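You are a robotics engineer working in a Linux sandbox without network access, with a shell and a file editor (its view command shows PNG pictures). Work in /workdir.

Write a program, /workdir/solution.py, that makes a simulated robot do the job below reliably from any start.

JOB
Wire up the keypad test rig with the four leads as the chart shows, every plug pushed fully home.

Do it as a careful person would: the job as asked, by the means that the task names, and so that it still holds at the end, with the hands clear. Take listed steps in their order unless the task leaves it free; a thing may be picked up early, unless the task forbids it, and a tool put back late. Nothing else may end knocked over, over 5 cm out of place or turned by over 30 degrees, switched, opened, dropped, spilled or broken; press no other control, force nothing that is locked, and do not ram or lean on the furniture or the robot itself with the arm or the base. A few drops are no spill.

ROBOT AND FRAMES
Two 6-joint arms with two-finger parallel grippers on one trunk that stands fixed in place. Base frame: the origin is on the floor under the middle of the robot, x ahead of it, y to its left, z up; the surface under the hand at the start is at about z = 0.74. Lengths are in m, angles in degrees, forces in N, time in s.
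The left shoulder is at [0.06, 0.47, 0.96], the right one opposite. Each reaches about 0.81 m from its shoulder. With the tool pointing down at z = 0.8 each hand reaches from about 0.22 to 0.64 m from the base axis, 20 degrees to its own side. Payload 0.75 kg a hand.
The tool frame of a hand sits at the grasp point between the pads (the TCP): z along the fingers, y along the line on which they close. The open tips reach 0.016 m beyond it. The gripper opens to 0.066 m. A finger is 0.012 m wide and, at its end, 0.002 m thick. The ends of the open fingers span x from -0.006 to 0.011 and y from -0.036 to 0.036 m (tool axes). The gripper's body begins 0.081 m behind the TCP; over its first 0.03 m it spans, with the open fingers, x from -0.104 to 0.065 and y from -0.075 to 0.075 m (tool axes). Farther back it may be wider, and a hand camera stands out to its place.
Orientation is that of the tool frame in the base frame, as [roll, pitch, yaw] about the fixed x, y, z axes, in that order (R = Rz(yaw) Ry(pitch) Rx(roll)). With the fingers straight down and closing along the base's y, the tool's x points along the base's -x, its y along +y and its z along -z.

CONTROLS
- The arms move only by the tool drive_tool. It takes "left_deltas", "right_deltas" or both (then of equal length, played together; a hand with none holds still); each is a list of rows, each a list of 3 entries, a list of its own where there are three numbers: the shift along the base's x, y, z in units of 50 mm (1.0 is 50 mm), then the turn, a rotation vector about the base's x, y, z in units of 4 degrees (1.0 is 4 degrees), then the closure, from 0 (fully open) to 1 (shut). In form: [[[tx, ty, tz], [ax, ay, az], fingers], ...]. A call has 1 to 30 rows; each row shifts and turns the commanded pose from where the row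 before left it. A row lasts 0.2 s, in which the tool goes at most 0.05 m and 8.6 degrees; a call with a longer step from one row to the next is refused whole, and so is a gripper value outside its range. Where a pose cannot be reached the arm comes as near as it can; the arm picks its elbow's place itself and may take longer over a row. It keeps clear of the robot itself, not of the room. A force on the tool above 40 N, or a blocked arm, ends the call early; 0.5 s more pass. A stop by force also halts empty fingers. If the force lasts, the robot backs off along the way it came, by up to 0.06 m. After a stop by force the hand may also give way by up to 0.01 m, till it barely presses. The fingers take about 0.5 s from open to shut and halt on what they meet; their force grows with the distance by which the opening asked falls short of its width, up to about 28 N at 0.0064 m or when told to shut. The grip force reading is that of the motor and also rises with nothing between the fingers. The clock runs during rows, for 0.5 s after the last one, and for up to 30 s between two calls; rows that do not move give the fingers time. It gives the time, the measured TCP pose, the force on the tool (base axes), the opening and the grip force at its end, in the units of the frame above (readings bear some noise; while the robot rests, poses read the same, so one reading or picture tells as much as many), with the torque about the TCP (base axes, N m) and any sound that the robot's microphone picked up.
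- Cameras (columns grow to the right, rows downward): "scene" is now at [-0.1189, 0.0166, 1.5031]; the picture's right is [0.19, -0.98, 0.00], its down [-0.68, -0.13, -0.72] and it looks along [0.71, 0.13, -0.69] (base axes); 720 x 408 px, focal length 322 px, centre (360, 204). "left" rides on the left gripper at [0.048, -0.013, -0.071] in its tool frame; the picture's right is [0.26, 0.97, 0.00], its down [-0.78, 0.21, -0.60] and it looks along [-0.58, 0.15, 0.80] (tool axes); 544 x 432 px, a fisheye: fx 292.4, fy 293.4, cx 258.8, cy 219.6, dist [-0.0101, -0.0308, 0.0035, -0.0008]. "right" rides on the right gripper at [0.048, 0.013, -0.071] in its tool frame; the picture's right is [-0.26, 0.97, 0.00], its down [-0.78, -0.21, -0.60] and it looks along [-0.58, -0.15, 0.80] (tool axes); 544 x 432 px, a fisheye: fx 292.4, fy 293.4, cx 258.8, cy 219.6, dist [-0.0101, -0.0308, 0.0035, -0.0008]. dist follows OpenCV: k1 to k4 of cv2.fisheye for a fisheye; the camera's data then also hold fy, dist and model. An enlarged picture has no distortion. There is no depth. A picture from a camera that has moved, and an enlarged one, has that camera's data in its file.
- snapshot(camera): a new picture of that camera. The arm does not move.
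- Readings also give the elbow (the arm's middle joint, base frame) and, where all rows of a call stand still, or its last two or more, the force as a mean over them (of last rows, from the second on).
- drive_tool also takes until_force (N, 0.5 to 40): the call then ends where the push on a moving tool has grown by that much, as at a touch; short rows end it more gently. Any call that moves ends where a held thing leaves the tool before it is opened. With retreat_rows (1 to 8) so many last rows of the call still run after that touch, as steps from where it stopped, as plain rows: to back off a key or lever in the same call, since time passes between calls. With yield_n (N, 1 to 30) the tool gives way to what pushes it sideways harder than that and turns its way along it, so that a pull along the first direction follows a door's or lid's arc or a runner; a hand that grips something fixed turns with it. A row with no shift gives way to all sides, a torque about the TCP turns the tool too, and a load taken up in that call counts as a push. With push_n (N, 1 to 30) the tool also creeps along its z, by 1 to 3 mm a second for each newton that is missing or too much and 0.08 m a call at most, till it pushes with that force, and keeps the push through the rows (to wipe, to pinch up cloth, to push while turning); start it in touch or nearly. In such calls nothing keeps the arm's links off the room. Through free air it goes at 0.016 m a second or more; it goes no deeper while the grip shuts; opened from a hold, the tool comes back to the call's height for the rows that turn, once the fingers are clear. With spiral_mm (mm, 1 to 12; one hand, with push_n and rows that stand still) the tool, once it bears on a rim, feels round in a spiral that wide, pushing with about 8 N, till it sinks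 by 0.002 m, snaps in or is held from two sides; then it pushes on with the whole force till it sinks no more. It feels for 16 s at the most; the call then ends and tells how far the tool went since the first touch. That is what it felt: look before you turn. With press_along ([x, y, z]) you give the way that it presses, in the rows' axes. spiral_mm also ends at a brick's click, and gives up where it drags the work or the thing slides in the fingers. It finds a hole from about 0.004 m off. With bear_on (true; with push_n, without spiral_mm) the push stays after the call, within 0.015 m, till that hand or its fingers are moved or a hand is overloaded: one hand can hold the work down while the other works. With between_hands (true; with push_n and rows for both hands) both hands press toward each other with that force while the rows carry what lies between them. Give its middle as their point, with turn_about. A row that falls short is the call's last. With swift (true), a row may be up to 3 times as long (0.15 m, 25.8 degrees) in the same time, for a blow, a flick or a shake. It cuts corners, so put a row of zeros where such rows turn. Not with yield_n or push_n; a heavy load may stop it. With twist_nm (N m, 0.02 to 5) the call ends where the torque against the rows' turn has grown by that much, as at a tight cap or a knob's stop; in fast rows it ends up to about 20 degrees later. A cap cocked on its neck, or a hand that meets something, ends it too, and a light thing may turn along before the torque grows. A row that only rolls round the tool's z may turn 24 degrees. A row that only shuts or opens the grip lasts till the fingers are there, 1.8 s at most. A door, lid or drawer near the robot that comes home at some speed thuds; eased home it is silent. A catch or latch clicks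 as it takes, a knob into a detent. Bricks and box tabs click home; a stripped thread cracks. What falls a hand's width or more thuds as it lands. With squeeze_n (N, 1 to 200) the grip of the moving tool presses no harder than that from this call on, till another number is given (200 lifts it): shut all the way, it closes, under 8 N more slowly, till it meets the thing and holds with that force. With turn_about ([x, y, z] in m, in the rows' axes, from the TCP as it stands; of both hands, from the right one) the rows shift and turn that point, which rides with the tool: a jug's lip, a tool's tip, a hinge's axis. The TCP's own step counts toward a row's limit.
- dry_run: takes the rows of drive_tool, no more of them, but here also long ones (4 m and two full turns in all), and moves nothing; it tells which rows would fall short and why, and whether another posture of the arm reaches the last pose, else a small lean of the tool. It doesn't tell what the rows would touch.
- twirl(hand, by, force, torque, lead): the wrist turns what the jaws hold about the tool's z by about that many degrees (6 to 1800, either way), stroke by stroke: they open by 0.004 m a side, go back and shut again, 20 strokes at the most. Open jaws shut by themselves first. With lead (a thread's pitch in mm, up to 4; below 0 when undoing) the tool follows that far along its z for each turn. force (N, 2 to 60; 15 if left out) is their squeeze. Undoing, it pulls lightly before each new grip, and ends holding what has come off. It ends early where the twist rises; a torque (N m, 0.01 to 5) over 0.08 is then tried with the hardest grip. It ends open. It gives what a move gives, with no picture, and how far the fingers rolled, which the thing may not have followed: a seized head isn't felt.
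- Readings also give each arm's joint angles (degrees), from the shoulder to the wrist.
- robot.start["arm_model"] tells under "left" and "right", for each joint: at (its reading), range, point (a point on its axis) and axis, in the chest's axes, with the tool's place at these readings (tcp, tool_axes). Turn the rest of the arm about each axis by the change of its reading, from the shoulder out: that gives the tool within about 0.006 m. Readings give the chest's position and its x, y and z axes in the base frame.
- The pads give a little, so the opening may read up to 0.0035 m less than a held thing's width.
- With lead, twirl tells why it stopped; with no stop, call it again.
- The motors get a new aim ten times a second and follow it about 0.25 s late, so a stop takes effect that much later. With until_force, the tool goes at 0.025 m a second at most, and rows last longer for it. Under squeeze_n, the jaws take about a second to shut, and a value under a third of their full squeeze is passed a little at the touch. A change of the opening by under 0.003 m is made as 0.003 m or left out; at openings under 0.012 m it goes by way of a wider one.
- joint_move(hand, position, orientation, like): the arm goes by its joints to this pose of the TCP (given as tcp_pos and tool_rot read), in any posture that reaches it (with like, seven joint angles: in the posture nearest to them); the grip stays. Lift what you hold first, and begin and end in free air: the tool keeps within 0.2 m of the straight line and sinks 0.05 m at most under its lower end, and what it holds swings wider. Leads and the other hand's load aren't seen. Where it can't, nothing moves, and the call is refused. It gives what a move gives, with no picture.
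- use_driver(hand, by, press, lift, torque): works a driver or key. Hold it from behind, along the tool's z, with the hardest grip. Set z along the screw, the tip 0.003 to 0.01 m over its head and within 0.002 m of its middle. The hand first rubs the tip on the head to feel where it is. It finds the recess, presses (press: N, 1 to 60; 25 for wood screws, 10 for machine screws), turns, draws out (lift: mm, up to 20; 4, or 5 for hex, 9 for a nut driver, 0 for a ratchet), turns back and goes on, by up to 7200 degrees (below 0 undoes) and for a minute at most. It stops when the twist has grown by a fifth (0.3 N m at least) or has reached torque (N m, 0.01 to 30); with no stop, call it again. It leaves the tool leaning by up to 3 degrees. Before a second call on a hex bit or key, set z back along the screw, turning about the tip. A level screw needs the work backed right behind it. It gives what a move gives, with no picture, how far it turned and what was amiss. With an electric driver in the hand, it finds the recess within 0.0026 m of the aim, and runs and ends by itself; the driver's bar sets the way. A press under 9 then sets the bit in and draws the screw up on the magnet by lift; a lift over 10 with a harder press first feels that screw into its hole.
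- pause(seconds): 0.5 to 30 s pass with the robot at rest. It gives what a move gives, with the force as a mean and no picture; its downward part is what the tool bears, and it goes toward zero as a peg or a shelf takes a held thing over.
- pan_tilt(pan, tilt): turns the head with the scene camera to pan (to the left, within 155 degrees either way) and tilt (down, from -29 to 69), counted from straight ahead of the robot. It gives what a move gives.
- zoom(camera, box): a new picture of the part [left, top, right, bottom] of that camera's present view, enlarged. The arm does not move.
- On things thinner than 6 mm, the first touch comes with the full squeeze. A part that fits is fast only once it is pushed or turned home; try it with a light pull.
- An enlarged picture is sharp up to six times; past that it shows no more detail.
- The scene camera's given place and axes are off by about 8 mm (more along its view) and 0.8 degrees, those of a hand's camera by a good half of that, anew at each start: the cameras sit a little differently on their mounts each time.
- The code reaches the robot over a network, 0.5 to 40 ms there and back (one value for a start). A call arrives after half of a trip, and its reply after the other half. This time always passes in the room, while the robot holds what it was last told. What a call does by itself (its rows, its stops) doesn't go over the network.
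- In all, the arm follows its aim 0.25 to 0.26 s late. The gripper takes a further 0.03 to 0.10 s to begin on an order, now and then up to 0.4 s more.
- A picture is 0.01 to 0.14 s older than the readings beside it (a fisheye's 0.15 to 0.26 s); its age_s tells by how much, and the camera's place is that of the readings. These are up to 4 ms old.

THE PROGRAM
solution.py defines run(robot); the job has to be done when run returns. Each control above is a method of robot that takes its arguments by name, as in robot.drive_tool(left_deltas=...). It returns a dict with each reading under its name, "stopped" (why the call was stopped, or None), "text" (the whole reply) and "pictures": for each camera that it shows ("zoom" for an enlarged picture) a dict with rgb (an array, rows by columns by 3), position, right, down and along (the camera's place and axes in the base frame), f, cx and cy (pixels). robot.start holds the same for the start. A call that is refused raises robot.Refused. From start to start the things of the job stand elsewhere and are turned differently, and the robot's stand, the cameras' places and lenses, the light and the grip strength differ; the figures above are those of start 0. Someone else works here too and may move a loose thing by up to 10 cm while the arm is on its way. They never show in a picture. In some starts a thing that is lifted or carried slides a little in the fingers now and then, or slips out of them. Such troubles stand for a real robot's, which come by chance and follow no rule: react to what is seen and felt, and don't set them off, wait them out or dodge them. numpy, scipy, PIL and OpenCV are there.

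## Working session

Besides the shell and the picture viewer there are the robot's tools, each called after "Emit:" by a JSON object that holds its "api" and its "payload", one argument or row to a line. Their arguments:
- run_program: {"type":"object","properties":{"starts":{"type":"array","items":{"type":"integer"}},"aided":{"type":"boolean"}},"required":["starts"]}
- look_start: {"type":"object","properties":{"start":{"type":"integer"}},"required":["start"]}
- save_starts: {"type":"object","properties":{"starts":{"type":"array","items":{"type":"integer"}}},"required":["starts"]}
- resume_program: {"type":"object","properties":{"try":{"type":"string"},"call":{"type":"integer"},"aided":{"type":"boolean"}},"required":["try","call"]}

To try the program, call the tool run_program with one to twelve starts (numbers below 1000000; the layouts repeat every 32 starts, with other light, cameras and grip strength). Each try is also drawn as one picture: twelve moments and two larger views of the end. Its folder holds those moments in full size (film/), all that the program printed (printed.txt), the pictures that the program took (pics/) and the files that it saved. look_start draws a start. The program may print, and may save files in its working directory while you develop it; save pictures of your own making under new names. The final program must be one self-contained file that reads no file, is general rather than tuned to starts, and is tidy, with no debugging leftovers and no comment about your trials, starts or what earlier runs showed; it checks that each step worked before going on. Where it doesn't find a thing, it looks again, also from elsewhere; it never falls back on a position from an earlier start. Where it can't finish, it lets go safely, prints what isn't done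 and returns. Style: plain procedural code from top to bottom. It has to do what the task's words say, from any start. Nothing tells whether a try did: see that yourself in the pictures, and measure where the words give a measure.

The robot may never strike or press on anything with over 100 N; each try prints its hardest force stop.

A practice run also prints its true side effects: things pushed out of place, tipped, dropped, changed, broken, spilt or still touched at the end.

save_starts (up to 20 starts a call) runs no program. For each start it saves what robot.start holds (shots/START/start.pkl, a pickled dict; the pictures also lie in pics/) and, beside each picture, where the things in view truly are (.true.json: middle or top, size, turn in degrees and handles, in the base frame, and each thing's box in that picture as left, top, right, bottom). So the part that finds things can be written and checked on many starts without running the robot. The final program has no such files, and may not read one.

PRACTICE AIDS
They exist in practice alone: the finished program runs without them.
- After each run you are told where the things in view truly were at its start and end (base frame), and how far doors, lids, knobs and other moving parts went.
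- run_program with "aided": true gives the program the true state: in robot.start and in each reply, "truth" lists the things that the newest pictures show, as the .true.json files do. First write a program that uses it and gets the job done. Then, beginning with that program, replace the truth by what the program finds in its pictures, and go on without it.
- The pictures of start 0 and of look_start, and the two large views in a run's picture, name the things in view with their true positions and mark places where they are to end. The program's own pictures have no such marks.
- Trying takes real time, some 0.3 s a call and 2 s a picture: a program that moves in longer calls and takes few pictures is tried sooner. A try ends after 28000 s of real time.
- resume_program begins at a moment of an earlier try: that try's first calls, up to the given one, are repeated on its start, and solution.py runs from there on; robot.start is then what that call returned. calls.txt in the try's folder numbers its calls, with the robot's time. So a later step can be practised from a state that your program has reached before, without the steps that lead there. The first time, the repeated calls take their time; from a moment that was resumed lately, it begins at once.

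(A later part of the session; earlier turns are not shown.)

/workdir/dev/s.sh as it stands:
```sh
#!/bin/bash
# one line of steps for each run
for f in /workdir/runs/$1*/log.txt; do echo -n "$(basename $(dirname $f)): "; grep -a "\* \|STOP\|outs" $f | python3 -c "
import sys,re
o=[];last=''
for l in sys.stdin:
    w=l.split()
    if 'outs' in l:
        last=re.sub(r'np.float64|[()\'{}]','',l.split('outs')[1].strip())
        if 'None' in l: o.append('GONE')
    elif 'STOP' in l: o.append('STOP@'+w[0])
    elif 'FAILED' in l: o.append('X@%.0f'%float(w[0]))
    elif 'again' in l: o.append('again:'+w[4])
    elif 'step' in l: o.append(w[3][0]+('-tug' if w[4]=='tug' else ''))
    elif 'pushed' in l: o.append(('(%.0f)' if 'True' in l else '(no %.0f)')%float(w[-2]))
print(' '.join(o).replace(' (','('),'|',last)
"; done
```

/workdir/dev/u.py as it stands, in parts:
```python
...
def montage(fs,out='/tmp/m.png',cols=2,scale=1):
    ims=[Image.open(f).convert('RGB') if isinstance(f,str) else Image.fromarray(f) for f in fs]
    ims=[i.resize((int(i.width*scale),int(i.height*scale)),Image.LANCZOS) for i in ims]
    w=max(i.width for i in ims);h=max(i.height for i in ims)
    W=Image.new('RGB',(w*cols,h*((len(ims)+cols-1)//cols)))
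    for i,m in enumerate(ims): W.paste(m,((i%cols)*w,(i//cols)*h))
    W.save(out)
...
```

Emit:
{"api": "run_program", "payload": {
  "starts": [74,75,76,77,78,79,96,97,98,99,100,101]
}}

```text
start 74: the program ran to its end; ended at 792 s after 562 calls; force stops 0; side effects: none; picture: runs/069_start74/film.png
truly, at the start (base frame, m): red lead middle [0.445, 0.009, 0.743]; red plug middle [0.48, 0.187, 0.746], turned -5.0 degrees; red plug middle [0.416, -0.17, 0.746], turned 174.0 degrees; yellow lead middle [0.432, 0.051, 0.743]; yellow plug middle [0.405, 0.282, 0.746], turned -6.0 degrees; yellow plug middle [0.474, -0.181, 0.746], turned -175.0 degrees; green lead middle [0.424, 0.035, 0.745]; green plug middle [0.47, 0.268, 0.746], turned -1.0 degrees; green plug middle [0.357, -0.193, 0.746], turned 166.0 degrees; blue lead middle [0.279, -0.008, 0.742]; blue plug middle [0.291, 0.265, 0.746], turned -3.0 degrees; blue plug middle [0.265, -0.281, 0.746], turned 177.0 degrees
truly, at the end (base frame, m): red lead middle [0.439, -0.024, 0.766]; red plug middle [0.51, -0.103, 0.785], turned -94.0 degrees; red plug middle [0.51, -0.013, 0.785], turned -90.0 degrees; yellow lead middle [0.401, 0.249, 0.762]; yellow plug middle [0.512, 0.289, 0.785], turned -91.0 degrees; yellow plug middle [0.512, 0.143, 0.785], turned -90.0 degrees; green lead middle [0.396, 0.139, 0.76]; green plug middle [0.513, 0.237, 0.785], turned -90.0 degrees; green plug middle [0.513, 0.039, 0.785], turned -90.0 degrees; blue lead middle [0.403, 0.235, 0.758]; blue plug middle [0.512, 0.393, 0.785], turned -90.0 degrees; blue plug middle [0.512, 0.091, 0.785], turned -90.0 degrees; top frame middle [0.46, -0.442, 0.761], turned -90.0 degrees; green membrane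 middle [0.46, -0.53, 0.757], turned -90.0 degrees; parts rest middle [0.46, -0.53, 0.748], turned -90.0 degrees; blue dome sheet middle [0.46, -0.618, 0.759], turned -90.0 degrees

start 75: the program ran to its end; ended at 622 s after 464 calls; force stops 0; side effects: none; picture: runs/069_start75/film.png
truly, at the start (base frame, m): red lead middle [0.431, 0.061, 0.743]; red plug middle [0.419, 0.242, 0.746], turned 4.0 degrees; red plug middle [0.443, -0.12, 0.746], turned -176.0 degrees; yellow lead middle [0.353, 0.029, 0.743]; yellow plug middle [0.36, 0.268, 0.746], turned -2.0 degrees; yellow plug middle [0.346, -0.209, 0.746], turned 178.0 degrees; green lead middle [0.312, 0.136, 0.743]; green plug middle [0.306, 0.373, 0.746], turned -5.0 degrees; green plug middle [0.339, -0.102, 0.746], turned -176.0 degrees; blue lead middle [0.281, 0.036, 0.742]; blue plug middle [0.274, 0.31, 0.746], turned 2.0 degrees; blue plug middle [0.292, -0.238, 0.746], turned -178.0 degrees; wiring chart middle [0.759, 0.1, 0.99], turned -90.0 degrees
truly, at the end (base frame, m): red lead middle [0.365, -0.053, 0.766]; red plug middle [0.46, -0.103, 0.785], turned -92.0 degrees; red plug middle [0.46, -0.012, 0.785], turned -91.0 degrees; yellow lead middle [0.343, 0.215, 0.759]; yellow plug middle [0.462, 0.289, 0.785], turned -90.0 degrees; yellow plug middle [0.462, 0.143, 0.785], turned -89.0 degrees; green lead middle [0.346, 0.147, 0.762]; green plug middle [0.463, 0.237, 0.785], turned -90.0 degrees; green plug middle [0.463, 0.039, 0.785], turned -88.0 degrees; blue lead middle [0.338, 0.243, 0.762]; blue plug middle [0.463, 0.393, 0.785], turned -90.0 degrees; blue plug middle [0.463, 0.091, 0.785], turned -90.0 degrees; top frame middle [0.41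, -0.442, 0.761], turned -90.0 degrees; green membrane middle [0.41, -0.53, 0.757], turned -90.0 degrees; parts rest middle [0.41, -0.53, 0.748], turned -90.0 degrees; blue dome sheet middle [0.41, -0.618, 0.759], turned -90.0 degrees

start 76: the program ran to its end; ended at 1152 s after 854 calls; force stops 3, the hardest at 48 N; side effects: none; picture: runs/069_start76/film.png
truly, at the start (base frame, m): red lead middle [0.415, -0.013, 0.743]; red plug middle [0.392, 0.167, 0.746], turned 13.0 degrees; red plug middle [0.415, -0.194, 0.746], turned 178.0 degrees; yellow lead middle [0.37, 0.017, 0.743]; yellow plug middle [0.389, 0.255, 0.746], turned -6.0 degrees; yellow plug middle [0.35, -0.221, 0.746], turned 175.0 degrees; green lead middle [0.443, 0.025, 0.743]; green plug middle [0.423, 0.263, 0.746], turned 6.0 degrees; green plug middle [0.463, -0.213, 0.746], turned -175.0 degrees; blue lead middle [0.332, 0.172, 0.742]; blue plug middle [0.376, 0.442, 0.746], turned -9.0 degrees; blue plug middle [0.287, -0.098, 0.746], turned 171.0 degrees
truly, at the end (base frame, m): red lead middle [0.42, -0.034, 0.773]; red plug middle [0.51, -0.104, 0.785], turned -92.0 degrees; red plug middle [0.51, -0.011, 0.784], turned 86.0 degrees; yellow lead middle [0.394, 0.21, 0.763]; yellow plug middle [0.512, 0.289, 0.785], turned -90.0 degrees; yellow plug middle [0.512, 0.144, 0.785], turned -93.0 degrees; green lead middle [0.416, 0.182, 0.758]; green plug middle [0.513, 0.237, 0.785], turned -90.0 degrees; green plug middle [0.512, 0.039, 0.785], turned -90.0 degrees; blue lead middle [0.392, 0.237, 0.759]; blue plug middle [0.512, 0.393, 0.785], turned -89.0 degrees; blue plug middle [0.512, 0.091, 0.785], turned -90.0 degrees; top frame middle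 [0.46, -0.442, 0.761], turned -90.0 degrees; green membrane middle [0.46, -0.53, 0.757], turned -90.0 degrees; parts rest middle [0.46, -0.53, 0.748], turned -90.0 degrees; blue dome sheet middle [0.46, -0.618, 0.759], turned -90.0 degrees

start 77: the program ran to its end; ended at 583 s after 439 calls; force stops 0; side effects: none; picture: runs/069_start77/film.png
truly, at the start (base frame, m): red lead middle [0.419, 0.175, 0.743]; red plug middle [0.425, 0.357, 0.746], turned -2.0 degrees; red plug middle [0.413, -0.006, 0.746], turned 178.0 degrees; yellow lead middle [0.329, 0.189, 0.743]; yellow plug middle [0.322, 0.426, 0.746], turned 3.0 degrees; yellow plug middle [0.345, -0.047, 0.747], turned -168.0 degrees; green lead middle [0.38, 0.179, 0.743]; green plug middle [0.376, 0.418, 0.746], turned 1.0 degrees; green plug middle [0.384, -0.06, 0.746], turned -179.0 degrees; blue lead middle [0.343, 0.072, 0.742]; blue plug middle [0.361, 0.344, 0.746], turned -1.0 degrees; blue plug middle [0.318, -0.2, 0.746], turned 175.0 degrees
truly, at the end (base frame, m): red lead middle [0.376, -0.04, 0.767]; red plug middle [0.46, -0.103, 0.785], turned -93.0 degrees; red plug middle [0.46, -0.012, 0.785], turned 86.0 degrees; yellow lead middle [0.344, 0.205, 0.764]; yellow plug middle [0.462, 0.289, 0.785], turned -89.0 degrees; yellow plug middle [0.462, 0.143, 0.785], turned -90.0 degrees; green lead middle [0.351, 0.153, 0.762]; green plug middle [0.463, 0.237, 0.785], turned -90.0 degrees; green plug middle [0.463, 0.039, 0.785], turned -90.0 degrees; blue lead middle [0.343, 0.227, 0.759]; blue plug middle [0.462, 0.393, 0.785], turned -89.0 degrees; blue plug middle [0.462, 0.091, 0.785], turned -90.0 degrees; top frame middle [0.41, -0.442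, 0.761], turned -90.0 degrees; green membrane middle [0.41, -0.53, 0.757], turned -90.0 degrees; parts rest middle [0.41, -0.53, 0.748], turned -90.0 degrees; blue dome sheet middle [0.41, -0.618, 0.759], turned -90.0 degrees

start 78: the program ran to its end; ended at 684 s after 504 calls; force stops 1, the hardest at 40 N; side effects: none; picture: runs/069_start78/film.png
truly, at the start (base frame, m): red lead middle [0.405, 0.157, 0.744]; red plug middle [0.393, 0.337, 0.746], turned 8.0 degrees; red plug middle [0.383, -0.022, 0.746], turned 170.0 degrees; yellow lead middle [0.402, 0.087, 0.743]; yellow plug middle [0.361, 0.32, 0.746], turned 5.0 degrees; yellow plug middle [0.444, -0.146, 0.746], turned -170.0 degrees; green lead middle [0.341, 0.271, 0.743]; green plug middle [0.363, 0.509, 0.746], turned -5.0 degrees; green plug middle [0.324, 0.033, 0.746], turned 175.0 degrees; blue lead middle [0.239, 0.213, 0.742]; blue plug middle [0.225, 0.486, 0.746], turned 3.0 degrees; blue plug middle [0.253, -0.061, 0.746], turned -177.0 degrees; wiring chart middle [0.759, 0.2, 0.99], turned -90.0 degrees
truly, at the end (base frame, m): red lead middle [0.402, -0.002, 0.775]; red plug middle [0.461, 0.087, 0.785], turned -90.0 degrees; red plug middle [0.461, -0.004, 0.785], turned 89.0 degrees; yellow lead middle [0.343, 0.296, 0.761]; yellow plug middle [0.462, 0.389, 0.785], turned -89.0 degrees; yellow plug middle [0.463, 0.243, 0.785], turned -90.0 degrees; green lead middle [0.353, 0.261, 0.761]; green plug middle [0.463, 0.337, 0.785], turned -90.0 degrees; green plug middle [0.463, 0.139, 0.785], turned -90.0 degrees; blue lead middle [0.338, 0.345, 0.761]; blue plug middle [0.462, 0.493, 0.784], turned -90.0 degrees; blue plug middle [0.462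, 0.191, 0.785], turned -90.0 degrees; top frame middle [0.41, -0.342, 0.761], turned -90.0 degrees; green membrane middle [0.41, -0.43, 0.757], turned -90.0 degrees; parts rest middle [0.41, -0.43, 0.748], turned -90.0 degrees; blue dome sheet middle [0.41, -0.518, 0.759], turned -90.0 degrees

start 79: the program ran to its end; ended at 917 s after 723 calls; force stops 0; side effects: none; picture: runs/069_start79/film.png
truly, at the start (base frame, m): red lead middle [0.491, 0.059, 0.743]; red plug middle [0.503, 0.24, 0.746], turned -7.0 degrees; red plug middle [0.495, -0.123, 0.746], turned -176.0 degrees; yellow lead middle [0.385, 0.192, 0.743]; yellow plug middle [0.37, 0.43, 0.746], turned 3.0 degrees; yellow plug middle [0.399, -0.046, 0.746], turned -177.0 degrees; green lead middle [0.447, 0.074, 0.743]; green plug middle [0.484, 0.31, 0.746], turned -8.0 degrees; green plug middle [0.411, -0.162, 0.746], turned 171.0 degrees; blue lead middle [0.342, 0.228, 0.742]; blue plug middle [0.35, 0.501, 0.746], turned -2.0 degrees; blue plug middle [0.333, -0.046, 0.746], turned 178.0 degrees
truly, at the end (base frame, m): red lead middle [0.417, -0.066, 0.77]; red plug middle [0.51, -0.103, 0.784], turned -93.0 degrees; red plug middle [0.51, -0.012, 0.785], turned -89.0 degrees; yellow lead middle [0.391, 0.222, 0.761]; yellow plug middle [0.512, 0.289, 0.785], turned -90.0 degrees; yellow plug middle [0.512, 0.143, 0.785], turned -90.0 degrees; green lead middle [0.398, 0.151, 0.761]; green plug middle [0.513, 0.237, 0.785], turned -90.0 degrees; green plug middle [0.513, 0.039, 0.785], turned -91.0 degrees; blue lead middle [0.389, 0.245, 0.758]; blue plug middle [0.512, 0.393, 0.785], turned -90.0 degrees; blue plug middle [0.512, 0.091, 0.784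], turned -90.0 degrees; top frame middle [0.46, -0.442, 0.761], turned -90.0 degrees; green membrane middle [0.46, -0.53, 0.757], turned -90.0 degrees; parts rest middle [0.46, -0.53, 0.748], turned -90.0 degrees; blue dome sheet middle [0.46, -0.618, 0.759], turned -90.0 degrees

start 96: the program ran to its end; ended at 574 s after 443 calls; force stops 0; side effects: none; picture: runs/069_start96/film.png
truly, at the start (base frame, m): red lead middle [0.485, 0.048, 0.743]; red plug middle [0.476, 0.23, 0.746], turned 3.0 degrees; red plug middle [0.493, -0.133, 0.746], turned -177.0 degrees; yellow lead middle [0.424, 0.209, 0.743]; yellow plug middle [0.448, 0.446, 0.746], turned -6.0 degrees; yellow plug middle [0.4, -0.028, 0.746], turned 175.0 degrees; green lead middle [0.333, 0.155, 0.743]; green plug middle [0.33, 0.394, 0.746], turned 1.0 degrees; green plug middle [0.336, -0.084, 0.746], turned -179.0 degrees; blue lead middle [0.388, 0.122, 0.742]; blue plug middle [0.386, 0.395, 0.746], turned 0.0 degrees; blue plug middle [0.39, -0.151, 0.746], turned -179.0 degrees; top frame middle [0.46, -0.442, 0.761], turned -90.0 degrees
truly, at the end (base frame, m): red lead middle [0.417, -0.051, 0.765]; red plug middle [0.51, -0.103, 0.785], turned -92.0 degrees; red plug middle [0.511, -0.013, 0.785], turned -90.0 degrees; yellow lead middle [0.392, 0.215, 0.761]; yellow plug middle [0.512, 0.289, 0.785], turned -90.0 degrees; yellow plug middle [0.512, 0.143, 0.785], turned -90.0 degrees; green lead middle [0.395, 0.143, 0.762]; green plug middle [0.513, 0.237, 0.785], turned -90.0 degrees; green plug middle [0.513, 0.039, 0.785], turned -89.0 degrees; blue lead middle [0.39, 0.243, 0.757]; blue plug middle [0.512, 0.393, 0.785], turned -91.0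 degrees; blue plug middle [0.512, 0.091, 0.785], turned -90.0 degrees; top frame middle [0.46, -0.442, 0.761], turned -90.0 degrees; green membrane middle [0.46, -0.53, 0.757], turned -90.0 degrees; parts rest middle [0.46, -0.53, 0.748], turned -90.0 degrees; blue dome sheet middle [0.46, -0.618, 0.759], turned -90.0 degrees

start 97: the program ran to its end; ended at 605 s after 458 calls; force stops 0; side effects: none; picture: runs/069_start97/film.png
truly, at the start (base frame, m): red lead middle [0.481, 0.034, 0.743]; red plug middle [0.464, 0.215, 0.746], turned 5.0 degrees; red plug middle [0.498, -0.147, 0.746], turned -175.0 degrees; yellow lead middle [0.432, 0.084, 0.743]; yellow plug middle [0.402, 0.321, 0.746], turned 7.0 degrees; yellow plug middle [0.463, -0.152, 0.746], turned -173.0 degrees; green lead middle [0.339, 0.101, 0.743]; green plug middle [0.332, 0.34, 0.746], turned 2.0 degrees; green plug middle [0.346, -0.138, 0.746], turned -178.0 degrees; blue lead middle [0.32, 0.206, 0.742]; blue plug middle [0.321, 0.48, 0.746], turned 0.0 degrees; blue plug middle [0.317, -0.067, 0.746], turned 180.0 degrees
truly, at the end (base frame, m): red lead middle [0.415, -0.053, 0.768]; red plug middle [0.51, -0.103, 0.785], turned -93.0 degrees; red plug middle [0.51, -0.012, 0.785], turned -95.0 degrees; yellow lead middle [0.391, 0.209, 0.763]; yellow plug middle [0.512, 0.289, 0.785], turned -90.0 degrees; yellow plug middle [0.512, 0.143, 0.785], turned -90.0 degrees; green lead middle [0.41, 0.171, 0.763]; green plug middle [0.513, 0.237, 0.785], turned -90.0 degrees; green plug middle [0.513, 0.039, 0.785], turned -92.0 degrees; blue lead middle [0.389, 0.242, 0.757]; blue plug middle [0.512, 0.393, 0.785], turned -90.0 degrees; blue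 plug middle [0.512, 0.091, 0.785], turned -90.0 degrees; top frame middle [0.46, -0.442, 0.761], turned -90.0 degrees; green membrane middle [0.46, -0.53, 0.757], turned -90.0 degrees; parts rest middle [0.46, -0.53, 0.748], turned -90.0 degrees; blue dome sheet middle [0.46, -0.618, 0.759], turned -90.0 degrees

start 98: the program ran to its end; ended at 765 s after 540 calls; force stops 0; side effects: none; picture: runs/069_start98/film.png
truly, at the start (base frame, m): red lead middle [0.476, 0.123, 0.743]; red plug middle [0.455, 0.303, 0.746], turned 5.0 degrees; red plug middle [0.499, -0.057, 0.746], turned -173.0 degrees; yellow lead middle [0.463, 0.035, 0.744]; yellow plug middle [0.509, 0.269, 0.746], turned -9.0 degrees; yellow plug middle [0.435, -0.201, 0.746], turned 176.0 degrees; green lead middle [0.393, 0.116, 0.743]; green plug middle [0.355, 0.352, 0.746], turned 9.0 degrees; green plug middle [0.43, -0.12, 0.746], turned -171.0 degrees; blue lead middle [0.325, 0.058, 0.742]; blue plug middle [0.297, 0.33, 0.746], turned 6.0 degrees; blue plug middle [0.351, -0.214, 0.746], turned -174.0 degrees
truly, at the end (base frame, m): red lead middle [0.422, -0.037, 0.763]; red plug middle [0.51, -0.103, 0.785], turned -93.0 degrees; red plug middle [0.511, -0.012, 0.785], turned -92.0 degrees; yellow lead middle [0.396, 0.198, 0.759]; yellow plug middle [0.512, 0.289, 0.785], turned -90.0 degrees; yellow plug middle [0.512, 0.143, 0.785], turned -90.0 degrees; green lead middle [0.405, 0.169, 0.762]; green plug middle [0.513, 0.237, 0.785], turned -90.0 degrees; green plug middle [0.513, 0.039, 0.785], turned -89.0 degrees; blue lead middle [0.388, 0.243, 0.759]; blue plug middle [0.512, 0.393, 0.785], turned -90.0 degrees; blue plug middle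 [0.512, 0.091, 0.784], turned -90.0 degrees; top frame middle [0.46, -0.442, 0.761], turned -90.0 degrees; green membrane middle [0.46, -0.53, 0.757], turned -90.0 degrees; parts rest middle [0.46, -0.53, 0.748], turned -90.0 degrees; blue dome sheet middle [0.46, -0.618, 0.759], turned -90.0 degrees

start 99: the program ran to its end; ended at 1073 s after 741 calls; force stops 1, the hardest at 40 N; side effects: none; picture: runs/069_start99/film.png
truly, at the start (base frame, m): red lead middle [0.402, 0.269, 0.743]; red plug middle [0.395, 0.451, 0.746], turned 5.0 degrees; red plug middle [0.414, 0.088, 0.746], turned -170.0 degrees; yellow lead middle [0.422, 0.134, 0.743]; yellow plug middle [0.436, 0.372, 0.746], turned -4.0 degrees; yellow plug middle [0.41, -0.103, 0.746], turned 177.0 degrees; green lead middle [0.375, 0.142, 0.743]; green plug middle [0.371, 0.381, 0.746], turned 1.0 degrees; green plug middle [0.378, -0.097, 0.746], turned -179.0 degrees; blue lead middle [0.262, 0.186, 0.742]; blue plug middle [0.26, 0.459, 0.746], turned 0.0 degrees; blue plug middle [0.263, -0.088, 0.746], turned -180.0 degrees
truly, at the end (base frame, m): red lead middle [0.386, 0.081, 0.777]; red plug middle [0.461, 0.087, 0.785], turned -98.0 degrees; red plug middle [0.461, -0.004, 0.785], turned -99.0 degrees; yellow lead middle [0.372, 0.326, 0.759]; yellow plug middle [0.461, 0.389, 0.785], turned -89.0 degrees; yellow plug middle [0.462, 0.243, 0.785], turned 90.0 degrees; green lead middle [0.354, 0.226, 0.76]; green plug middle [0.462, 0.337, 0.785], turned -90.0 degrees; green plug middle [0.462, 0.139, 0.785], turned -89.0 degrees; blue lead middle [0.341, 0.342, 0.758]; blue plug middle [0.462, 0.493, 0.785], turned -90.0 degrees; blue plug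 middle [0.462, 0.192, 0.785], turned -92.0 degrees; top frame middle [0.41, -0.342, 0.761], turned -90.0 degrees; green membrane middle [0.41, -0.43, 0.757], turned -90.0 degrees; parts rest middle [0.41, -0.43, 0.748], turned -90.0 degrees; blue dome sheet middle [0.41, -0.518, 0.759], turned -90.0 degrees

start 100: the program ran to its end; ended at 708 s after 524 calls; force stops 0; side effects: none; picture: runs/069_start100/film.png
truly, at the start (base frame, m): red lead middle [0.444, 0.131, 0.744]; red plug middle [0.458, 0.312, 0.746], turned -1.0 degrees; red plug middle [0.419, -0.049, 0.746], turned 171.0 degrees; yellow lead middle [0.388, 0.039, 0.743]; yellow plug middle [0.4, 0.278, 0.746], turned -3.0 degrees; yellow plug middle [0.376, -0.199, 0.746], turned 177.0 degrees; green lead middle [0.351, 0.119, 0.743]; green plug middle [0.363, 0.357, 0.746], turned -3.0 degrees; green plug middle [0.339, -0.12, 0.746], turned 177.0 degrees; blue lead middle [0.423, 0.137, 0.742]; blue plug middle [0.402, 0.409, 0.746], turned 9.0 degrees; blue plug middle [0.477, -0.127, 0.746], turned -166.0 degrees
truly, at the end (base frame, m): red lead middle [0.419, 0.003, 0.77]; red plug middle [0.51, -0.053, 0.785], turned -92.0 degrees; red plug middle [0.511, 0.037, 0.785], turned -90.0 degrees; yellow lead middle [0.397, 0.246, 0.763]; yellow plug middle [0.512, 0.339, 0.785], turned -90.0 degrees; yellow plug middle [0.512, 0.193, 0.785], turned -90.0 degrees; green lead middle [0.398, 0.201, 0.761]; green plug middle [0.513, 0.287, 0.785], turned -90.0 degrees; green plug middle [0.513, 0.089, 0.785], turned -90.0 degrees; blue lead middle [0.389, 0.293, 0.759]; blue plug middle [0.512, 0.443, 0.785], turned -90.0 degrees; blue plug middle [0.512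, 0.141, 0.785], turned -90.0 degrees; top frame middle [0.46, -0.392, 0.761], turned -90.0 degrees; green membrane middle [0.46, -0.48, 0.757], turned -90.0 degrees; parts rest middle [0.46, -0.48, 0.748], turned -90.0 degrees; blue dome sheet middle [0.46, -0.568, 0.759], turned -90.0 degrees

start 101: the program ran to its end; ended at 830 s after 602 calls; force stops 0; side effects: none; picture: runs/069_start101/film.png
truly, at the start (base frame, m): red lead middle [0.416, 0.028, 0.743]; red plug middle [0.432, 0.209, 0.746], turned -5.0 degrees; red plug middle [0.401, -0.153, 0.746], turned 175.0 degrees; yellow lead middle [0.476, 0.072, 0.743]; yellow plug middle [0.49, 0.31, 0.746], turned -3.0 degrees; yellow plug middle [0.462, -0.166, 0.746], turned 177.0 degrees; green lead middle [0.364, 0.091, 0.743]; green plug middle [0.373, 0.33, 0.746], turned -2.0 degrees; green plug middle [0.356, -0.148, 0.746], turned 178.0 degrees; blue lead middle [0.281, 0.093, 0.742]; blue plug middle [0.264, 0.366, 0.746], turned 3.0 degrees; blue plug middle [0.297, -0.18, 0.746], turned -177.0 degrees; wiring chart middle [0.809, 0.1, 0.99], turned -90.0 degrees
truly, at the end (base frame, m): red lead middle [0.416, -0.049, 0.77]; red plug middle [0.51, -0.103, 0.785], turned -94.0 degrees; red plug middle [0.511, -0.013, 0.785], turned 89.0 degrees; yellow lead middle [0.441, 0.233, 0.781]; yellow plug middle [0.512, 0.289, 0.785], turned -89.0 degrees; yellow plug middle [0.512, 0.143, 0.785], turned -90.0 degrees; green lead middle [0.397, 0.142, 0.76]; green plug middle [0.513, 0.237, 0.785], turned -90.0 degrees; green plug middle [0.513, 0.039, 0.785], turned -91.0 degrees; blue lead middle [0.39, 0.242, 0.759]; blue plug middle [0.513, 0.393, 0.785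], turned -90.0 degrees; blue plug middle [0.512, 0.091, 0.785], turned -89.0 degrees; top frame middle [0.46, -0.442, 0.761], turned -90.0 degrees; green membrane middle [0.46, -0.53, 0.757], turned -90.0 degrees; parts rest middle [0.46, -0.53, 0.748], turned -90.0 degrees; blue dome sheet middle [0.46, -0.618, 0.759], turned -90.0 degrees
```

```bash
/workdir/dev/s.sh 069
```

```text
069_start100: r(12) r-tug r-tug r(10) g(8) g(9) b(7) b-tug b(7) y-tug y(7) y(8) | 5 V: 0.2, LAMP: -0.2, TRIG: -0.6, START: -0.2, A: 0.4, COLS: 0.2, C: 0.1, ROWS: 0.2
069_start101: y-tug y(6) y-tug r(12) r(9) y-tug y(7) g(no 21) X@527 g-tug g(8) g(9) b(6) b(7) | C: 0.6, 5 V: 0.3, LAMP: -0.2, ROWS: 0.7, TRIG: -0.5, START: -0.1, A: 0.2, COLS: 0.6
069_start74: r-tug r STOP@160.0(13) r-tug r(11) g(8) g(10) y-tug b(6) b(7) y(7) y-tug y(7) | 5 V: 0.5, LAMP: 0.2, TRIG: -0.4, START: -0.1, A: 0.1, COLS: 0.6, C: 0.7, ROWS: 0.4
069_start75: y(8) y-tug y(8) r(14) r(13) g(8) g(11) b(8) b(8) | C: 0.4, ROWS: 0.4, 5 V: 0.1, LAMP: -0.3, TRIG: -0.5, START: -0.0, A: -0.0, COLS: 0.3
069_start76: g(9) g(11) b(8) b X@281 b(10) r-tug y STOP@414.7 X@431 r(no 11) STOP@542.9 STOP@564.9 X@579 y-tug STOP@638.3 STOP@655.0 again:A STOP@695.8 y(7) y r X@794 y(10) r(no 3) STOP@969.5(16) r(no 12) STOP@1087.4(16) again:TRIG(no 10) | TRIG: -0.3, START: 0.4, A: 0.0, COLS: 0.4, ROWS: 0.5, C: 0.5, 5 V: 0.4, LAMP: 0.5
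069_start77: g(8) g(11) b(18) b(7) y(7) y(8) r(14) r(13) | TRIG: -0.5, START: -0.3, A: 0.1, COLS: 0.2, C: 0.4, ROWS: 0.1, 5 V: -0.0, LAMP: -0.4
069_start78: y(7) y-tug y-tug r STOP@231.4(12) r(12) g(8) g(8) y(8) b-tug b(13) b(8) | C: 0.4, LAMP: -0.4, 5 V: -0.4, TRIG: -0.4, START: -0.3, ROWS: 0.1, A: 0.5, COLS: 0.4
069_start79: r-tug STOP@73.2 r-tug r STOP@194.2 STOP@214.7 STOP@252.9 STOP@273.5 STOP@311.8 STOP@332.6 STOP@369.9 STOP@390.6 STOP@428.6(13) r(19) STOP@513.6 g(9) g(11) y(7) y(10) b(9) b(9) | 5 V: 0.4, LAMP: -0.3, TRIG: -0.3, START: -0.2, C: 0.5, ROWS: 0.2, A: 0.4, COLS: 0.6
069_start96: y(6) y(8) b(8) b(9) r(14) r(12) g(7) g(10) | C: 0.2, ROWS: 0.1, A: 0.6, COLS: 0.5, 5 V: -0.1, LAMP: -0.4, TRIG: -0.5, START: -0.0
069_start97: r STOP@133.3(13) r(13) y(5) y(8) g(9) g(12) b(7) b(8) | 5 V: -0.0, LAMP: 0.2, C: 0.2, ROWS: -0.1, TRIG: -0.4, START: -0.3, A: 0.5, COLS: 0.5
069_start98: y-tug r(13) r(12) y-tug y(8) y-tug y(10) g(7) g-tug g(9) b(8) b(9) | 5 V: 0.2, LAMP: -0.1, C: 0.3, ROWS: 0.3, TRIG: -0.3, START: -0.0, A: 0.4, COLS: 0.6
069_start99: y-tug g(10) g(9) r(10) r(11) y-tug y(7) b(7) b(6) y-tug y X@676 y X@710 y X@744 y X@778 y STOP@831.0 X@839 GONE r-tug GONE r(11) GONE r(11) y(8) | TRIG: 0.3, START: 0.4, LAMP: -0.4, 5 V: -0.4, C: 0.8, A: 0.5, COLS: 0.7, ROWS: 0.2
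```

```bash
cd /workdir/runs/069_start76; grep -a -v "^ *[0-9.]* *[0-9]* *\(push\|at\|touch\|options\|socket\|held\|off\)" log.txt | awk '$1>240 && $1<1000' | cut -c1-210 | head -150
```

```text
 248.8  outs {'TRIG': np.float64(-0.5), 'START': np.float64(-0.1), 'A': np.float64(0.2)}
 248.8 #041 survey call 188
 248.8  * step blue connect -0.01 [-232.04 -134.27] [ 0. 26.  0.] COLS None
 257.9 #042 plug blue 0.97 roll 0
 259.3 #043 plug blue 1.00 roll 0
 260.6 #044 plug blue 0.95 roll 0
 266.5    down [ 0.01 -2.77  0.55] mm [ 0.01  0.23 -0.12] deg [-97.39  26.24  -0.49] [-5.8  8.7  8. ]
 267.8    shut 0.0150 [-5.6 10.   6.6]
 270.1 #045 plug blue 1.00 roll 0
 279.2 #046 plug blue 0.86 roll 0
 279.2    miss [-41.44   2.32   1.6 ] [-54.03  28.35  -1.7 ] mm [ -0.16 -14.56  -0.01] deg TRUE None
 281.1  * FAILED
 293.4  outs {'TRIG': np.float64(-0.5), 'START': np.float64(-0.1), 'A': np.float64(0.2)}
 293.4 #047 survey call 216
 293.4  * step blue connect 4.47 [-118.3    24.29] [ 0. 26.  0.] COLS None
 300.4 #048 plug blue 1.00 roll 0
 301.8 #049 plug blue 1.00 roll 0
 303.1 #050 plug blue 1.00 roll 0
 311.0    down [-0.5   1.81 -0.65] mm [-1.43 -0.16  0.48] deg [-1.18 27.32  0.04] [-4.7  4.4  9.7]
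 312.3    shut 0.0150 [-5.   6.   7.4]
 314.4 #051 plug blue 1.00 roll 0
 320.3 #052 plug blue 0.80 roll 0
 320.3    miss [-37.79  -0.51   0.69] [-50.79  25.52   0.71] mm [-0.3   0.22 -0.02] deg TRUE None
 324.2 #053 plug blue 0.81 roll 0
 324.2    miss [-19.93  -0.48  -0.2 ] [-32.93  25.52  -0.3 ] mm [-0.04 -0.27  0.12] deg TRUE None
 327.6 #054 plug blue 1.00 roll 0
 327.6    miss [-8.99  0.68  0.44] [-21.99  26.65   0.5 ] mm [0.4  0.42 0.24] deg TRUE None
 327.6    lined call 243
 341.4  * pushed COLS True [12.47 -1.35 -1.68] 9.68 1
 351.1  outs {'TRIG': np.float64(-0.5), 'START': np.float64(-0.1), 'A': np.float64(0.2), 'COLS': np.float64(0.7)}
 351.1 #055 survey call 262
 351.1  * step red tug 5.43 [-121.93   39.49] [ 0. 22.  0.] 0.02 [-160.9    38.99]
 359.9 #056   cable 25
 361.0 #057   cable 25
 367.3 #058   cable 25
 367.3    aside 0.43 [97.7  21.18 -0.39] [-121.96   35.64  -21.11] [-1.8  0.8  8.4]
 371.3    preload [-123.96   34.94  -21.11] [-10.8  11.2  17.3]
 372.6    cable gap 0.0028 [-127.16   33.94  -21.11] [-9.7  7.6 18.5]
 376.4    carried 0.0025
 385.7  outs {'TRIG': np.float64(-0.5), 'START': np.float64(-0.1), 'A': np.float64(0.2), 'COLS': np.float64(0.7)}
 385.7 #059 survey call 284
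 385.7  * step yellow connect 5.52 [-137.04  196.18] [ 0. 26.  0.] C [-219.47  317.27]
 394.1 #060 plug yellow 0.87 roll 0
 395.4 #061 plug yellow 0.87 roll 0
 396.6 #062 plug yellow 0.85 roll 0
 404.6    down [-0.43 -2.34  0.39] mm [-0.21 -0.24  0.15] deg [87.19 26.13 -0.08] [-7.7  5.5  7.6]
 405.9    shut 0.0150 [-2.9  0.6  9.7]
 408.0 #063 plug yellow 0.98 roll 0
 412.6    pull 161.03 [-47.5   92.57   0.39] [87.26 26.43  0.45] [ 7.1 -7.1 -5.1]
 414.7  STOP stopped in row 8 (left hand): the held thing left the tool; the commanded pose is now the 
 414.7    pull 104.05 [-39.2   74.27  -1.71] [87.61 26.43  0.37] [-5.9  5.4  2.1]
 419.2    pull 84.00 [-9.6  22.57  1.29] [87.5  26.53  0.72] [ 4.6 -5.6 -4.9]
 420.9    pull 24.56 [-2.5   5.67 -0.01] [87.59 26.43  0.73] [ 5.8 -5.1 -4.4]
 430.8  * FAILED
 436.4  outs {'TRIG': np.float64(-0.4), 'START': np.float64(-0.1), 'A': np.float64(0.1), 'COLS': np.float64(0.6)}
 436.4 #064 survey call 313
 436.4  * step red connect 0.33 [-125.33  129.65] [ 0. 26.  0.] 5 V [-176.71  236.96]
 444.5 #065 plug red 1.00 roll 0
 445.7 #066 plug red 1.00 roll 0
 447.0 #067 plug red 1.00 roll 0
 454.7    down [-0.21 -1.5  -0.03] mm [-1.18  0.09 -0.07] deg [77.69 26.46 -0.37] [-3.7  3.   9.6]
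 456.0    shut 0.0108 [-0.3 -2.7 11.7]
 458.1 #068 plug red 1.00 roll 0
 462.8    pull 135.00 [-14.43  72.17   1.99] [77.81 26.66  0.25] [ 7.5 -8.  -4.4]
 466.9    pull 73.62 [-3.13 17.67 -1.51] [77.76 26.46  0.16] [ 6.1 -7.2 -3.4]
 468.2    pull 18.01 [-1.53  5.67 -1.41] [77.81 26.36  0.08] [ 5.1 -6.3 -5.2]
 477.4 #069 plug red 1.00 roll 0
 477.4    miss [-37.85  -1.14   0.02] [ -47.85 -170.23   -0.06] mm [-45.21  -0.2    0.14] deg TRUE None
 481.3 #070 plug red 1.00 roll 0
 481.3    miss [-20.51   0.51   0.35] [ -30.51 -168.6     0.26] mm [-44.68  -0.21   0.24] deg TRUE None
 484.7 #071 plug red 1.00 roll 0
 484.7    miss [-8.08 -0.21 -0.95] [ -18.08 -169.31   -1.07] mm [-44.68  -0.42   0.19] deg TRUE None
 484.7    lined call 343
 498.2  * pushed 5 V False [-1.54 -1.17  2.09] 11.49 0
 511.8 #072 plug red 1.00 roll 0
 511.8    miss [-42.46  -5.41   3.03] [ -52.32 -173.17    4.02] mm [-45.72   5.98  -7.58] deg TRUE None
 515.8 #073 plug red 1.00 roll 0
 515.8    miss [-24.17  -2.6    0.73] [ -34.17 -171.69    0.76] mm [-45.12   0.45   0.11] deg TRUE None
 519.3 #074 plug red 1.00 roll 0
 519.3    miss [-8.23  0.59 -1.35] [ -18.23 -168.55   -1.37] mm [-44.96   0.2    0.43] deg TRUE None
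 519.3    lined call 378
 542.9  STOP stopped in row 1 (left hand): the arm was blocked; the commanded pose is now the measured 
 564.9  STOP stopped in row 4 (left hand): the arm was blocked; the commanded pose is now the measured 
 577.1 #075 plug red 1.00 roll 0
 577.1    miss [-45.29  -6.01  -2.47] [ -55.07 -173.64   -1.  ] mm [-45.67   8.7   -8.4 ] deg TRUE None
 579.2  * FAILED
 593.4  outs {'TRIG': np.float64(-0.4), 'START': np.float64(0.1), 'A': np.float64(0.1), 'COLS': np.float64(0.5)}
 593.4 #076 survey call 442
 593.4  * step yellow tug 5.29 [-160.19  140.06] [ 0. 22.  0.] 0.02 [-220.05  358.64]
 602.2 #077   cable 25
 603.6 #078   cable 25
 609.9 #079   cable 25
 609.9    aside 4.48 [87.82 22.42  0.25] [-165.58  141.    -21.44] [-4.9  6.2  8.4]
 619.5 #080   cable 25
 619.5    aside -4.96 [87.95 20.51 -1.11] [-156.78  133.8   -21.74] [-3.1  1.9  9.5]
 629.1 #081   cable 25
 629.1    aside -2.31 [87.76 21.11 -0.56] [-159.18  136.5   -21.34] [-2.1  0.7  8.9]
 633.1    preload [-161.18  136.3   -21.64] [-0.5 -1.  14.4]
 634.4    cable gap 0.0025 [-164.38  136.    -21.74] [-5.7  1.8 16.3]
 638.3  STOP stopped in row 17 (left hand): the force on the tool passed its limit at 40 N (the reading
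 638.3    carried 0.0023
 655.0  STOP stopped in row 5 (left hand): the force on the tool passed its limit at 48 N (the readings
 655.0  outs {'TRIG': np.float64(1.3), 'START': np.float64(0.4), 'A': np.float64(4.1), 'COLS': np.float64(0.1)}
 655.0  * step again A 4.08
 662.3 #082 plug blue 1.00 roll 0
 664.4 #083 plug blue 1.00 roll 0
 666.0 #084 plug blue 1.00 roll 0
 667.3 #085 plug blue 1.00 roll 0
 695.8  STOP stopped in row 9 (left hand): the force on the tool passed its limit at 42 N (the readings
 702.3  outs {'TRIG': np.float64(1.4), 'START': np.float64(0.4), 'A': np.float64(-0.1), 'COLS': np.float64(0.3)}
 702.3 #086 survey call 510
 702.3  * step yellow connect 5.03 [-168.55 -126.29] [ 0. 26.  0.] ROWS [-172.15 -105.88]
 710.4 #087 plug yellow 0.99 roll 0
 711.8 #088 plug yellow 0.99 roll 0
 713.1 #089 plug yellow 1.00 roll 0
 720.9    down [ 0.43 -0.41  0.99] mm [ 0.35 -0.56 -0.11] deg [-84.46  26.83  -0.12] [-7.5  9.4 10.9]
 722.2    shut 0.0150 [-7.2  8.4  8. ]
 724.3 #090 plug yellow 1.00 roll 0
 726.2    pull 26.60 [-12.93   0.32   1.14] [-84.28  25.25  -0.62] [  9.5 -12.6  -5.3]
 734.8 #091 plug yellow 1.00 roll 0
 734.8    miss [-38.46   1.08  -1.43] [-51.46  78.86  -1.3 ] mm [0.03 0.6  1.11] deg TRUE None
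 738.4 #092 plug yellow 1.00 roll 0
 738.4    miss [-20.67  -0.14   0.12] [-33.67  77.87   0.26] mm [0.46 0.62 0.13] deg TRUE None
 742.0 #093 plug yellow 1.00 roll 0
 742.0    miss [-8.01  0.69 -0.28] [-21.01  78.72  -0.22] mm [0.17 0.28 0.03] deg TRUE None
 742.0    lined call 538
 752.7  * pushed ROWS True [11.22 -1.49 -1.71] 7.16 1
 762.4  outs {'TRIG': np.float64(1.6), 'START': np.float64(0.4), 'A': np.float64(-0.0), 'COLS': np.float64(0.3), 'ROWS': np.float64(0.5)}
 762.4 #094 survey call 555
 762.4  * step yellow connect 0.22 [-180.54  367.87] [ 0. 26.  0.] C None
 771.5 #095 plug yellow 0.99 roll 90
 773.1 #096 plug yellow 1.00 roll 0
 774.4 #097 plug yellow 1.00 roll 0
 782.1    down [ 0.17 -0.99 -0.57] mm [-89.41  -0.11   0.25] deg [103.61  28.23  -0.18] [-5.5  1.1  8.1]
 783.4    shut 0.0120 [-1.7 -0.2  5.7]
 783.4  * step roll yellow -1 [-200.   290.   -22.7] mm [-128.      0.   -177.02] deg
 791.8    rolled [-198.49  314.41   34.62] mm [-152.62    7.15 -123.34] deg [ 4.7 -1.2 -3.1]
 793.8  * FAILED
 801.0  outs {'TRIG': np.float64(1.6), 'START': np.float64(0.4), 'A': np.float64(0.0), 'COLS': np.float64(0.3), 'ROWS': np.float64(0.5)}
 801.0 #098 survey call 581
 801.0  * step yellow connect 3.99 [-172.11  381.54] [ 0. 26.  0.] C None
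 809.9 #099 plug yellow 0.97 roll 0
 811.4 #100 plug yellow 1.00 roll 0
 812.6 #101 plug yellow 0.99 roll 0
 820.4    down [-0.99 -0.63  0.15] mm [ 0.63 -0.36  0.15] deg [90.03 27.76 -0.04] [-7.4  2.6  8.8]
 821.8    shut 0.0150 [-6.7  3.1  7.9]
 823.9 #102 plug yellow 1.00 roll 0
 832.2 #103 plug yellow 1.00 roll 0
 832.2    miss [-37.03   0.29   0.73] [-50.03 224.12   0.82] mm [0.4  0.14 0.83] deg TRUE None
 836.1 #104 plug yellow 1.00 roll 0
```

View /workdir/runs/069_start76/film.png

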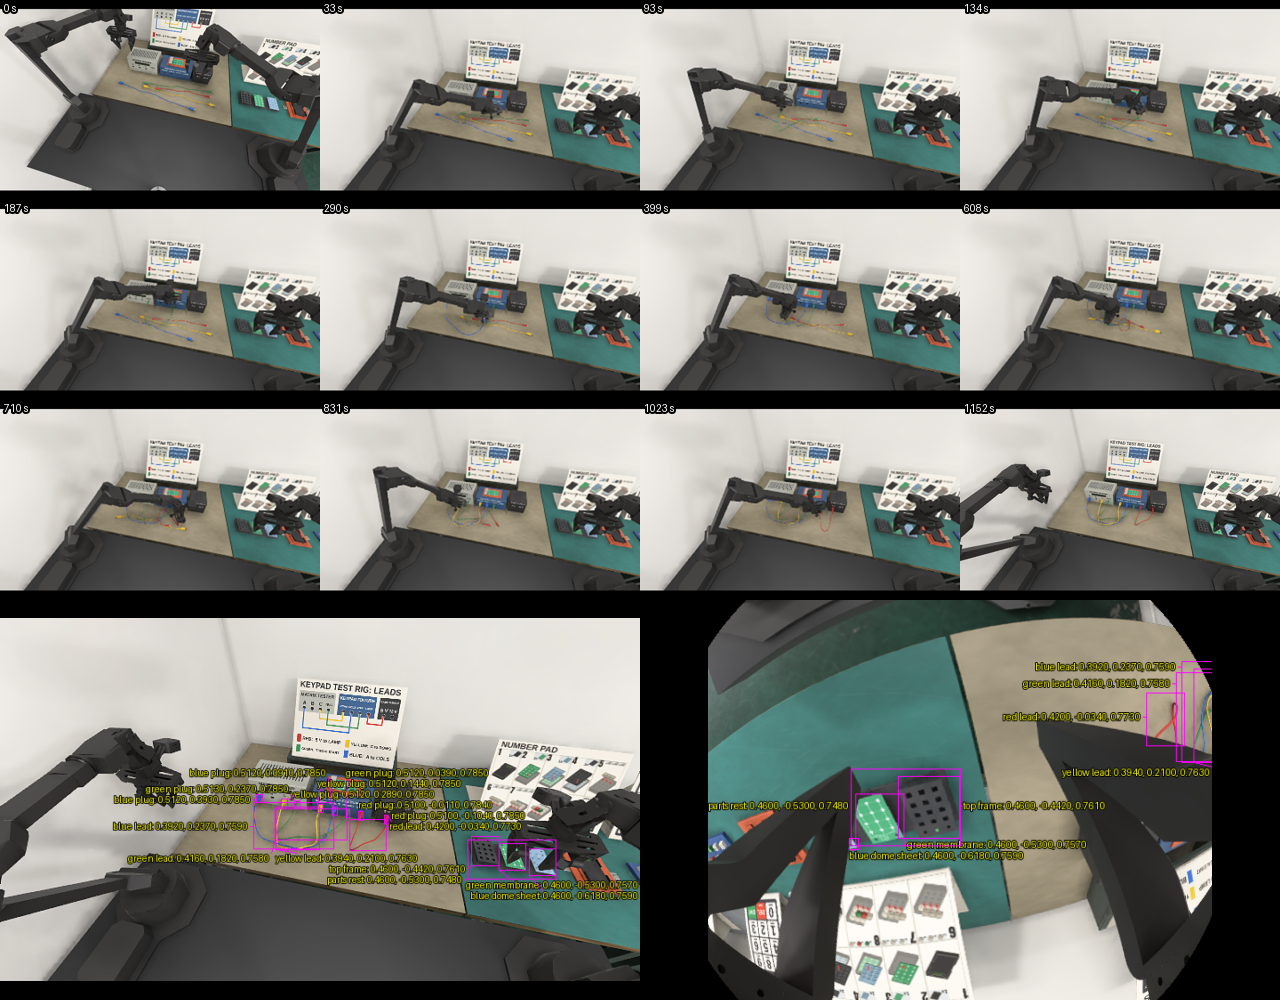

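```bash
cd /workdir/runs/069_start76; ls | head -5; ls m*.png; cat /workdir/dev/u.py; grep -a -n "" calls.txt | sed -n 455,482p | cut -c1-260
```

```text
c078.pkl
c123.pkl
c171.pkl
c243.pkl
c343.pkl
m017.png
m025.png
m033.png
m041.png
m047.png
m055.png
m059.png
m064.png
m076.png
m086.png
m094.png
m098.png
m106.png
m117.png
import json,numpy as np,cv2
from PIL import Image
def load(path):
    p=json.load(open(path.replace('.png','.json')))
    for k in('position','right','down','along','dist'):
        if k in p: p[k]=np.array(p[k])
    p['rgb']=np.array(Image.open(path).convert('RGB'))
    return p
def ray(p,u,v):
    d=p['right']*(u-p['cx'])/p['f']+p['down']*(v-p['cy'])/p['f']+p['along']
    return d/np.linalg.norm(d)
def onz(p,u,v,z=0.74):
    d=ray(p,u,v); return p['position']+d*(z-p['position'][2])/d[2]
def montage(fs,out='/tmp/m.png',cols=2,scale=1):
    ims=[Image.open(f).convert('RGB') if isinstance(f,str) else Image.fromarray(f) for f in fs]
    ims=[i.resize((int(i.width*scale),int(i.height*scale)),Image.LANCZOS) for i in ims]
    w=max(i.width for i in ims);h=max(i.height for i in ims)
    W=Image.new('RGB',(w*cols,h*((len(ims)+cols-1)//cols)))
    for i,m in enumerate(ims): W.paste(m,((i%cols)*w,(i//cols)*h))
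    W.save(out)
def plot(series,size=(320,200),line=True,title=''):
    im=np.full((size[1],size[0],3),255,np.uint8)
    X=np.concatenate([s[0] for s in series]);Y=np.concatenate([s[1] for s in series])
    f=lambda x,y:(int(30+(x-X.min())/(np.ptp(X)+1e-9)*(size[0]-40)),int(size[1]-20-(y-Y.min())/(np.ptp(Y)+1e-9)*(size[1]-40)))
    for (x,y),c in zip(series,[(0,0,200),(200,0,0),(0,150,0),(150,0,150)]*3):
        P=[f(a,b) for a,b in zip(x,y)]
        for p in P: cv2.circle(im,p,2,c,-1)
        if line: cv2.polylines(im,[np.array(P)],False,c,1)
    cv2.putText(im,'%s y %.2f..%.2f'%(title,Y.min(),Y.max()),(2,12),0,.42,(0,0,0),1);cv2.putText(im,'x %.2f..%.2f'%(X.min(),X.max()),(60,size[1]-4),0,.42,(0,0,0),1)
    return im
def pic_of(run,call):
    import glob
    calls=[int(l.split()[0]) for l in open(run+'/calls.txt') if l.split()[-1]=='zoom']
    return load(sorted(glob.glob(run+'/pics/*_zoom.png'),key=lambda f:int(f.split('/')[-1].split('_')[0]))[calls.index(call)])
455:455 613.7 s drive_tool
456:456 615.7 s drive_tool
457:457 617.6 s drive_tool
458:458 619.5 s drive_tool
459:459 619.5 s zoom
460:460 621.1 s drive_tool
461:461 622.2 s drive_tool
462:462 623.3 s drive_tool
463:463 625.2 s drive_tool
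464:464 627.2 s drive_tool
465:465 629.1 s drive_tool
466:466 629.1 s zoom
467:467 630.5 s drive_tool
468:468 632.4 s drive_tool
469:469 633.1 s drive_tool
470:470 634.4 s drive_tool
471:471 638.3 s drive_tool
472:472 640.2 s drive_tool
473:473 642.1 s drive_tool
474:474 644.1 s drive_tool
475:475 646.0 s drive_tool
476:476 651.9 s drive_tool
477:477 653.6 s drive_tool
478:478 655.0 s drive_tool
479:479 655.0 s zoom
480:480 659.2 s drive_tool
481:481 662.3 s drive_tool
482:482 662.3 s zoom
```

```bash
cd /workdir/dev; python -c "
from u import *
r='../runs/069_start76/'
montage([r+f for f in ['m055.png','m059.png','m064.png','m076.png','m086.png','m094.png']],'/tmp/m.png',2,0.9)"; cd ../runs/069_start76; ls pics | grep -a "47[0-9]_" ; ls pics | wc -l; grep -a "^ *6[345][0-9]\.[0-9]" log.txt | cut -c1-330
```

```text
478_zoom.json
478_zoom.png
342
 632.4    touch 0.00 [-161.18  136.2   -21.74] [-3.4  1.4  9.4]
 633.1    preload [-161.18  136.3   -21.64] [-0.5 -1.  14.4]
 634.4    cable gap 0.0025 [-164.38  136.    -21.74] [-5.7  1.8 16.3]
 638.3  STOP stopped in row 17 (left hand): the force on the tool passed its limit at 40 N (the reading
 638.3    carried 0.0023
 640.2    touch 12.50 [-155.98  230.9     5.46] [ 4.5 -2.1  3.1]
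 642.1    touch 14.20 [-155.08  230.5    -8.74] [ 4.8 -2.7  4.4]
 644.1    touch 7.30 [-154.08  229.7   -16.04] [ 3.7 -2.2  4.4]
 646.0    touch 5.30 [-153.68  229.2   -21.34] [ 4.1 -3.1  5.1]
 655.0  STOP stopped in row 5 (left hand): the force on the tool passed its limit at 48 N (the readings
 655.0  outs {'TRIG': np.float64(1.3), 'START': np.float64(0.4), 'A': np.float64(4.1), 'COLS': np.float64(0.1)}
 655.0  * step again A 4.08
```

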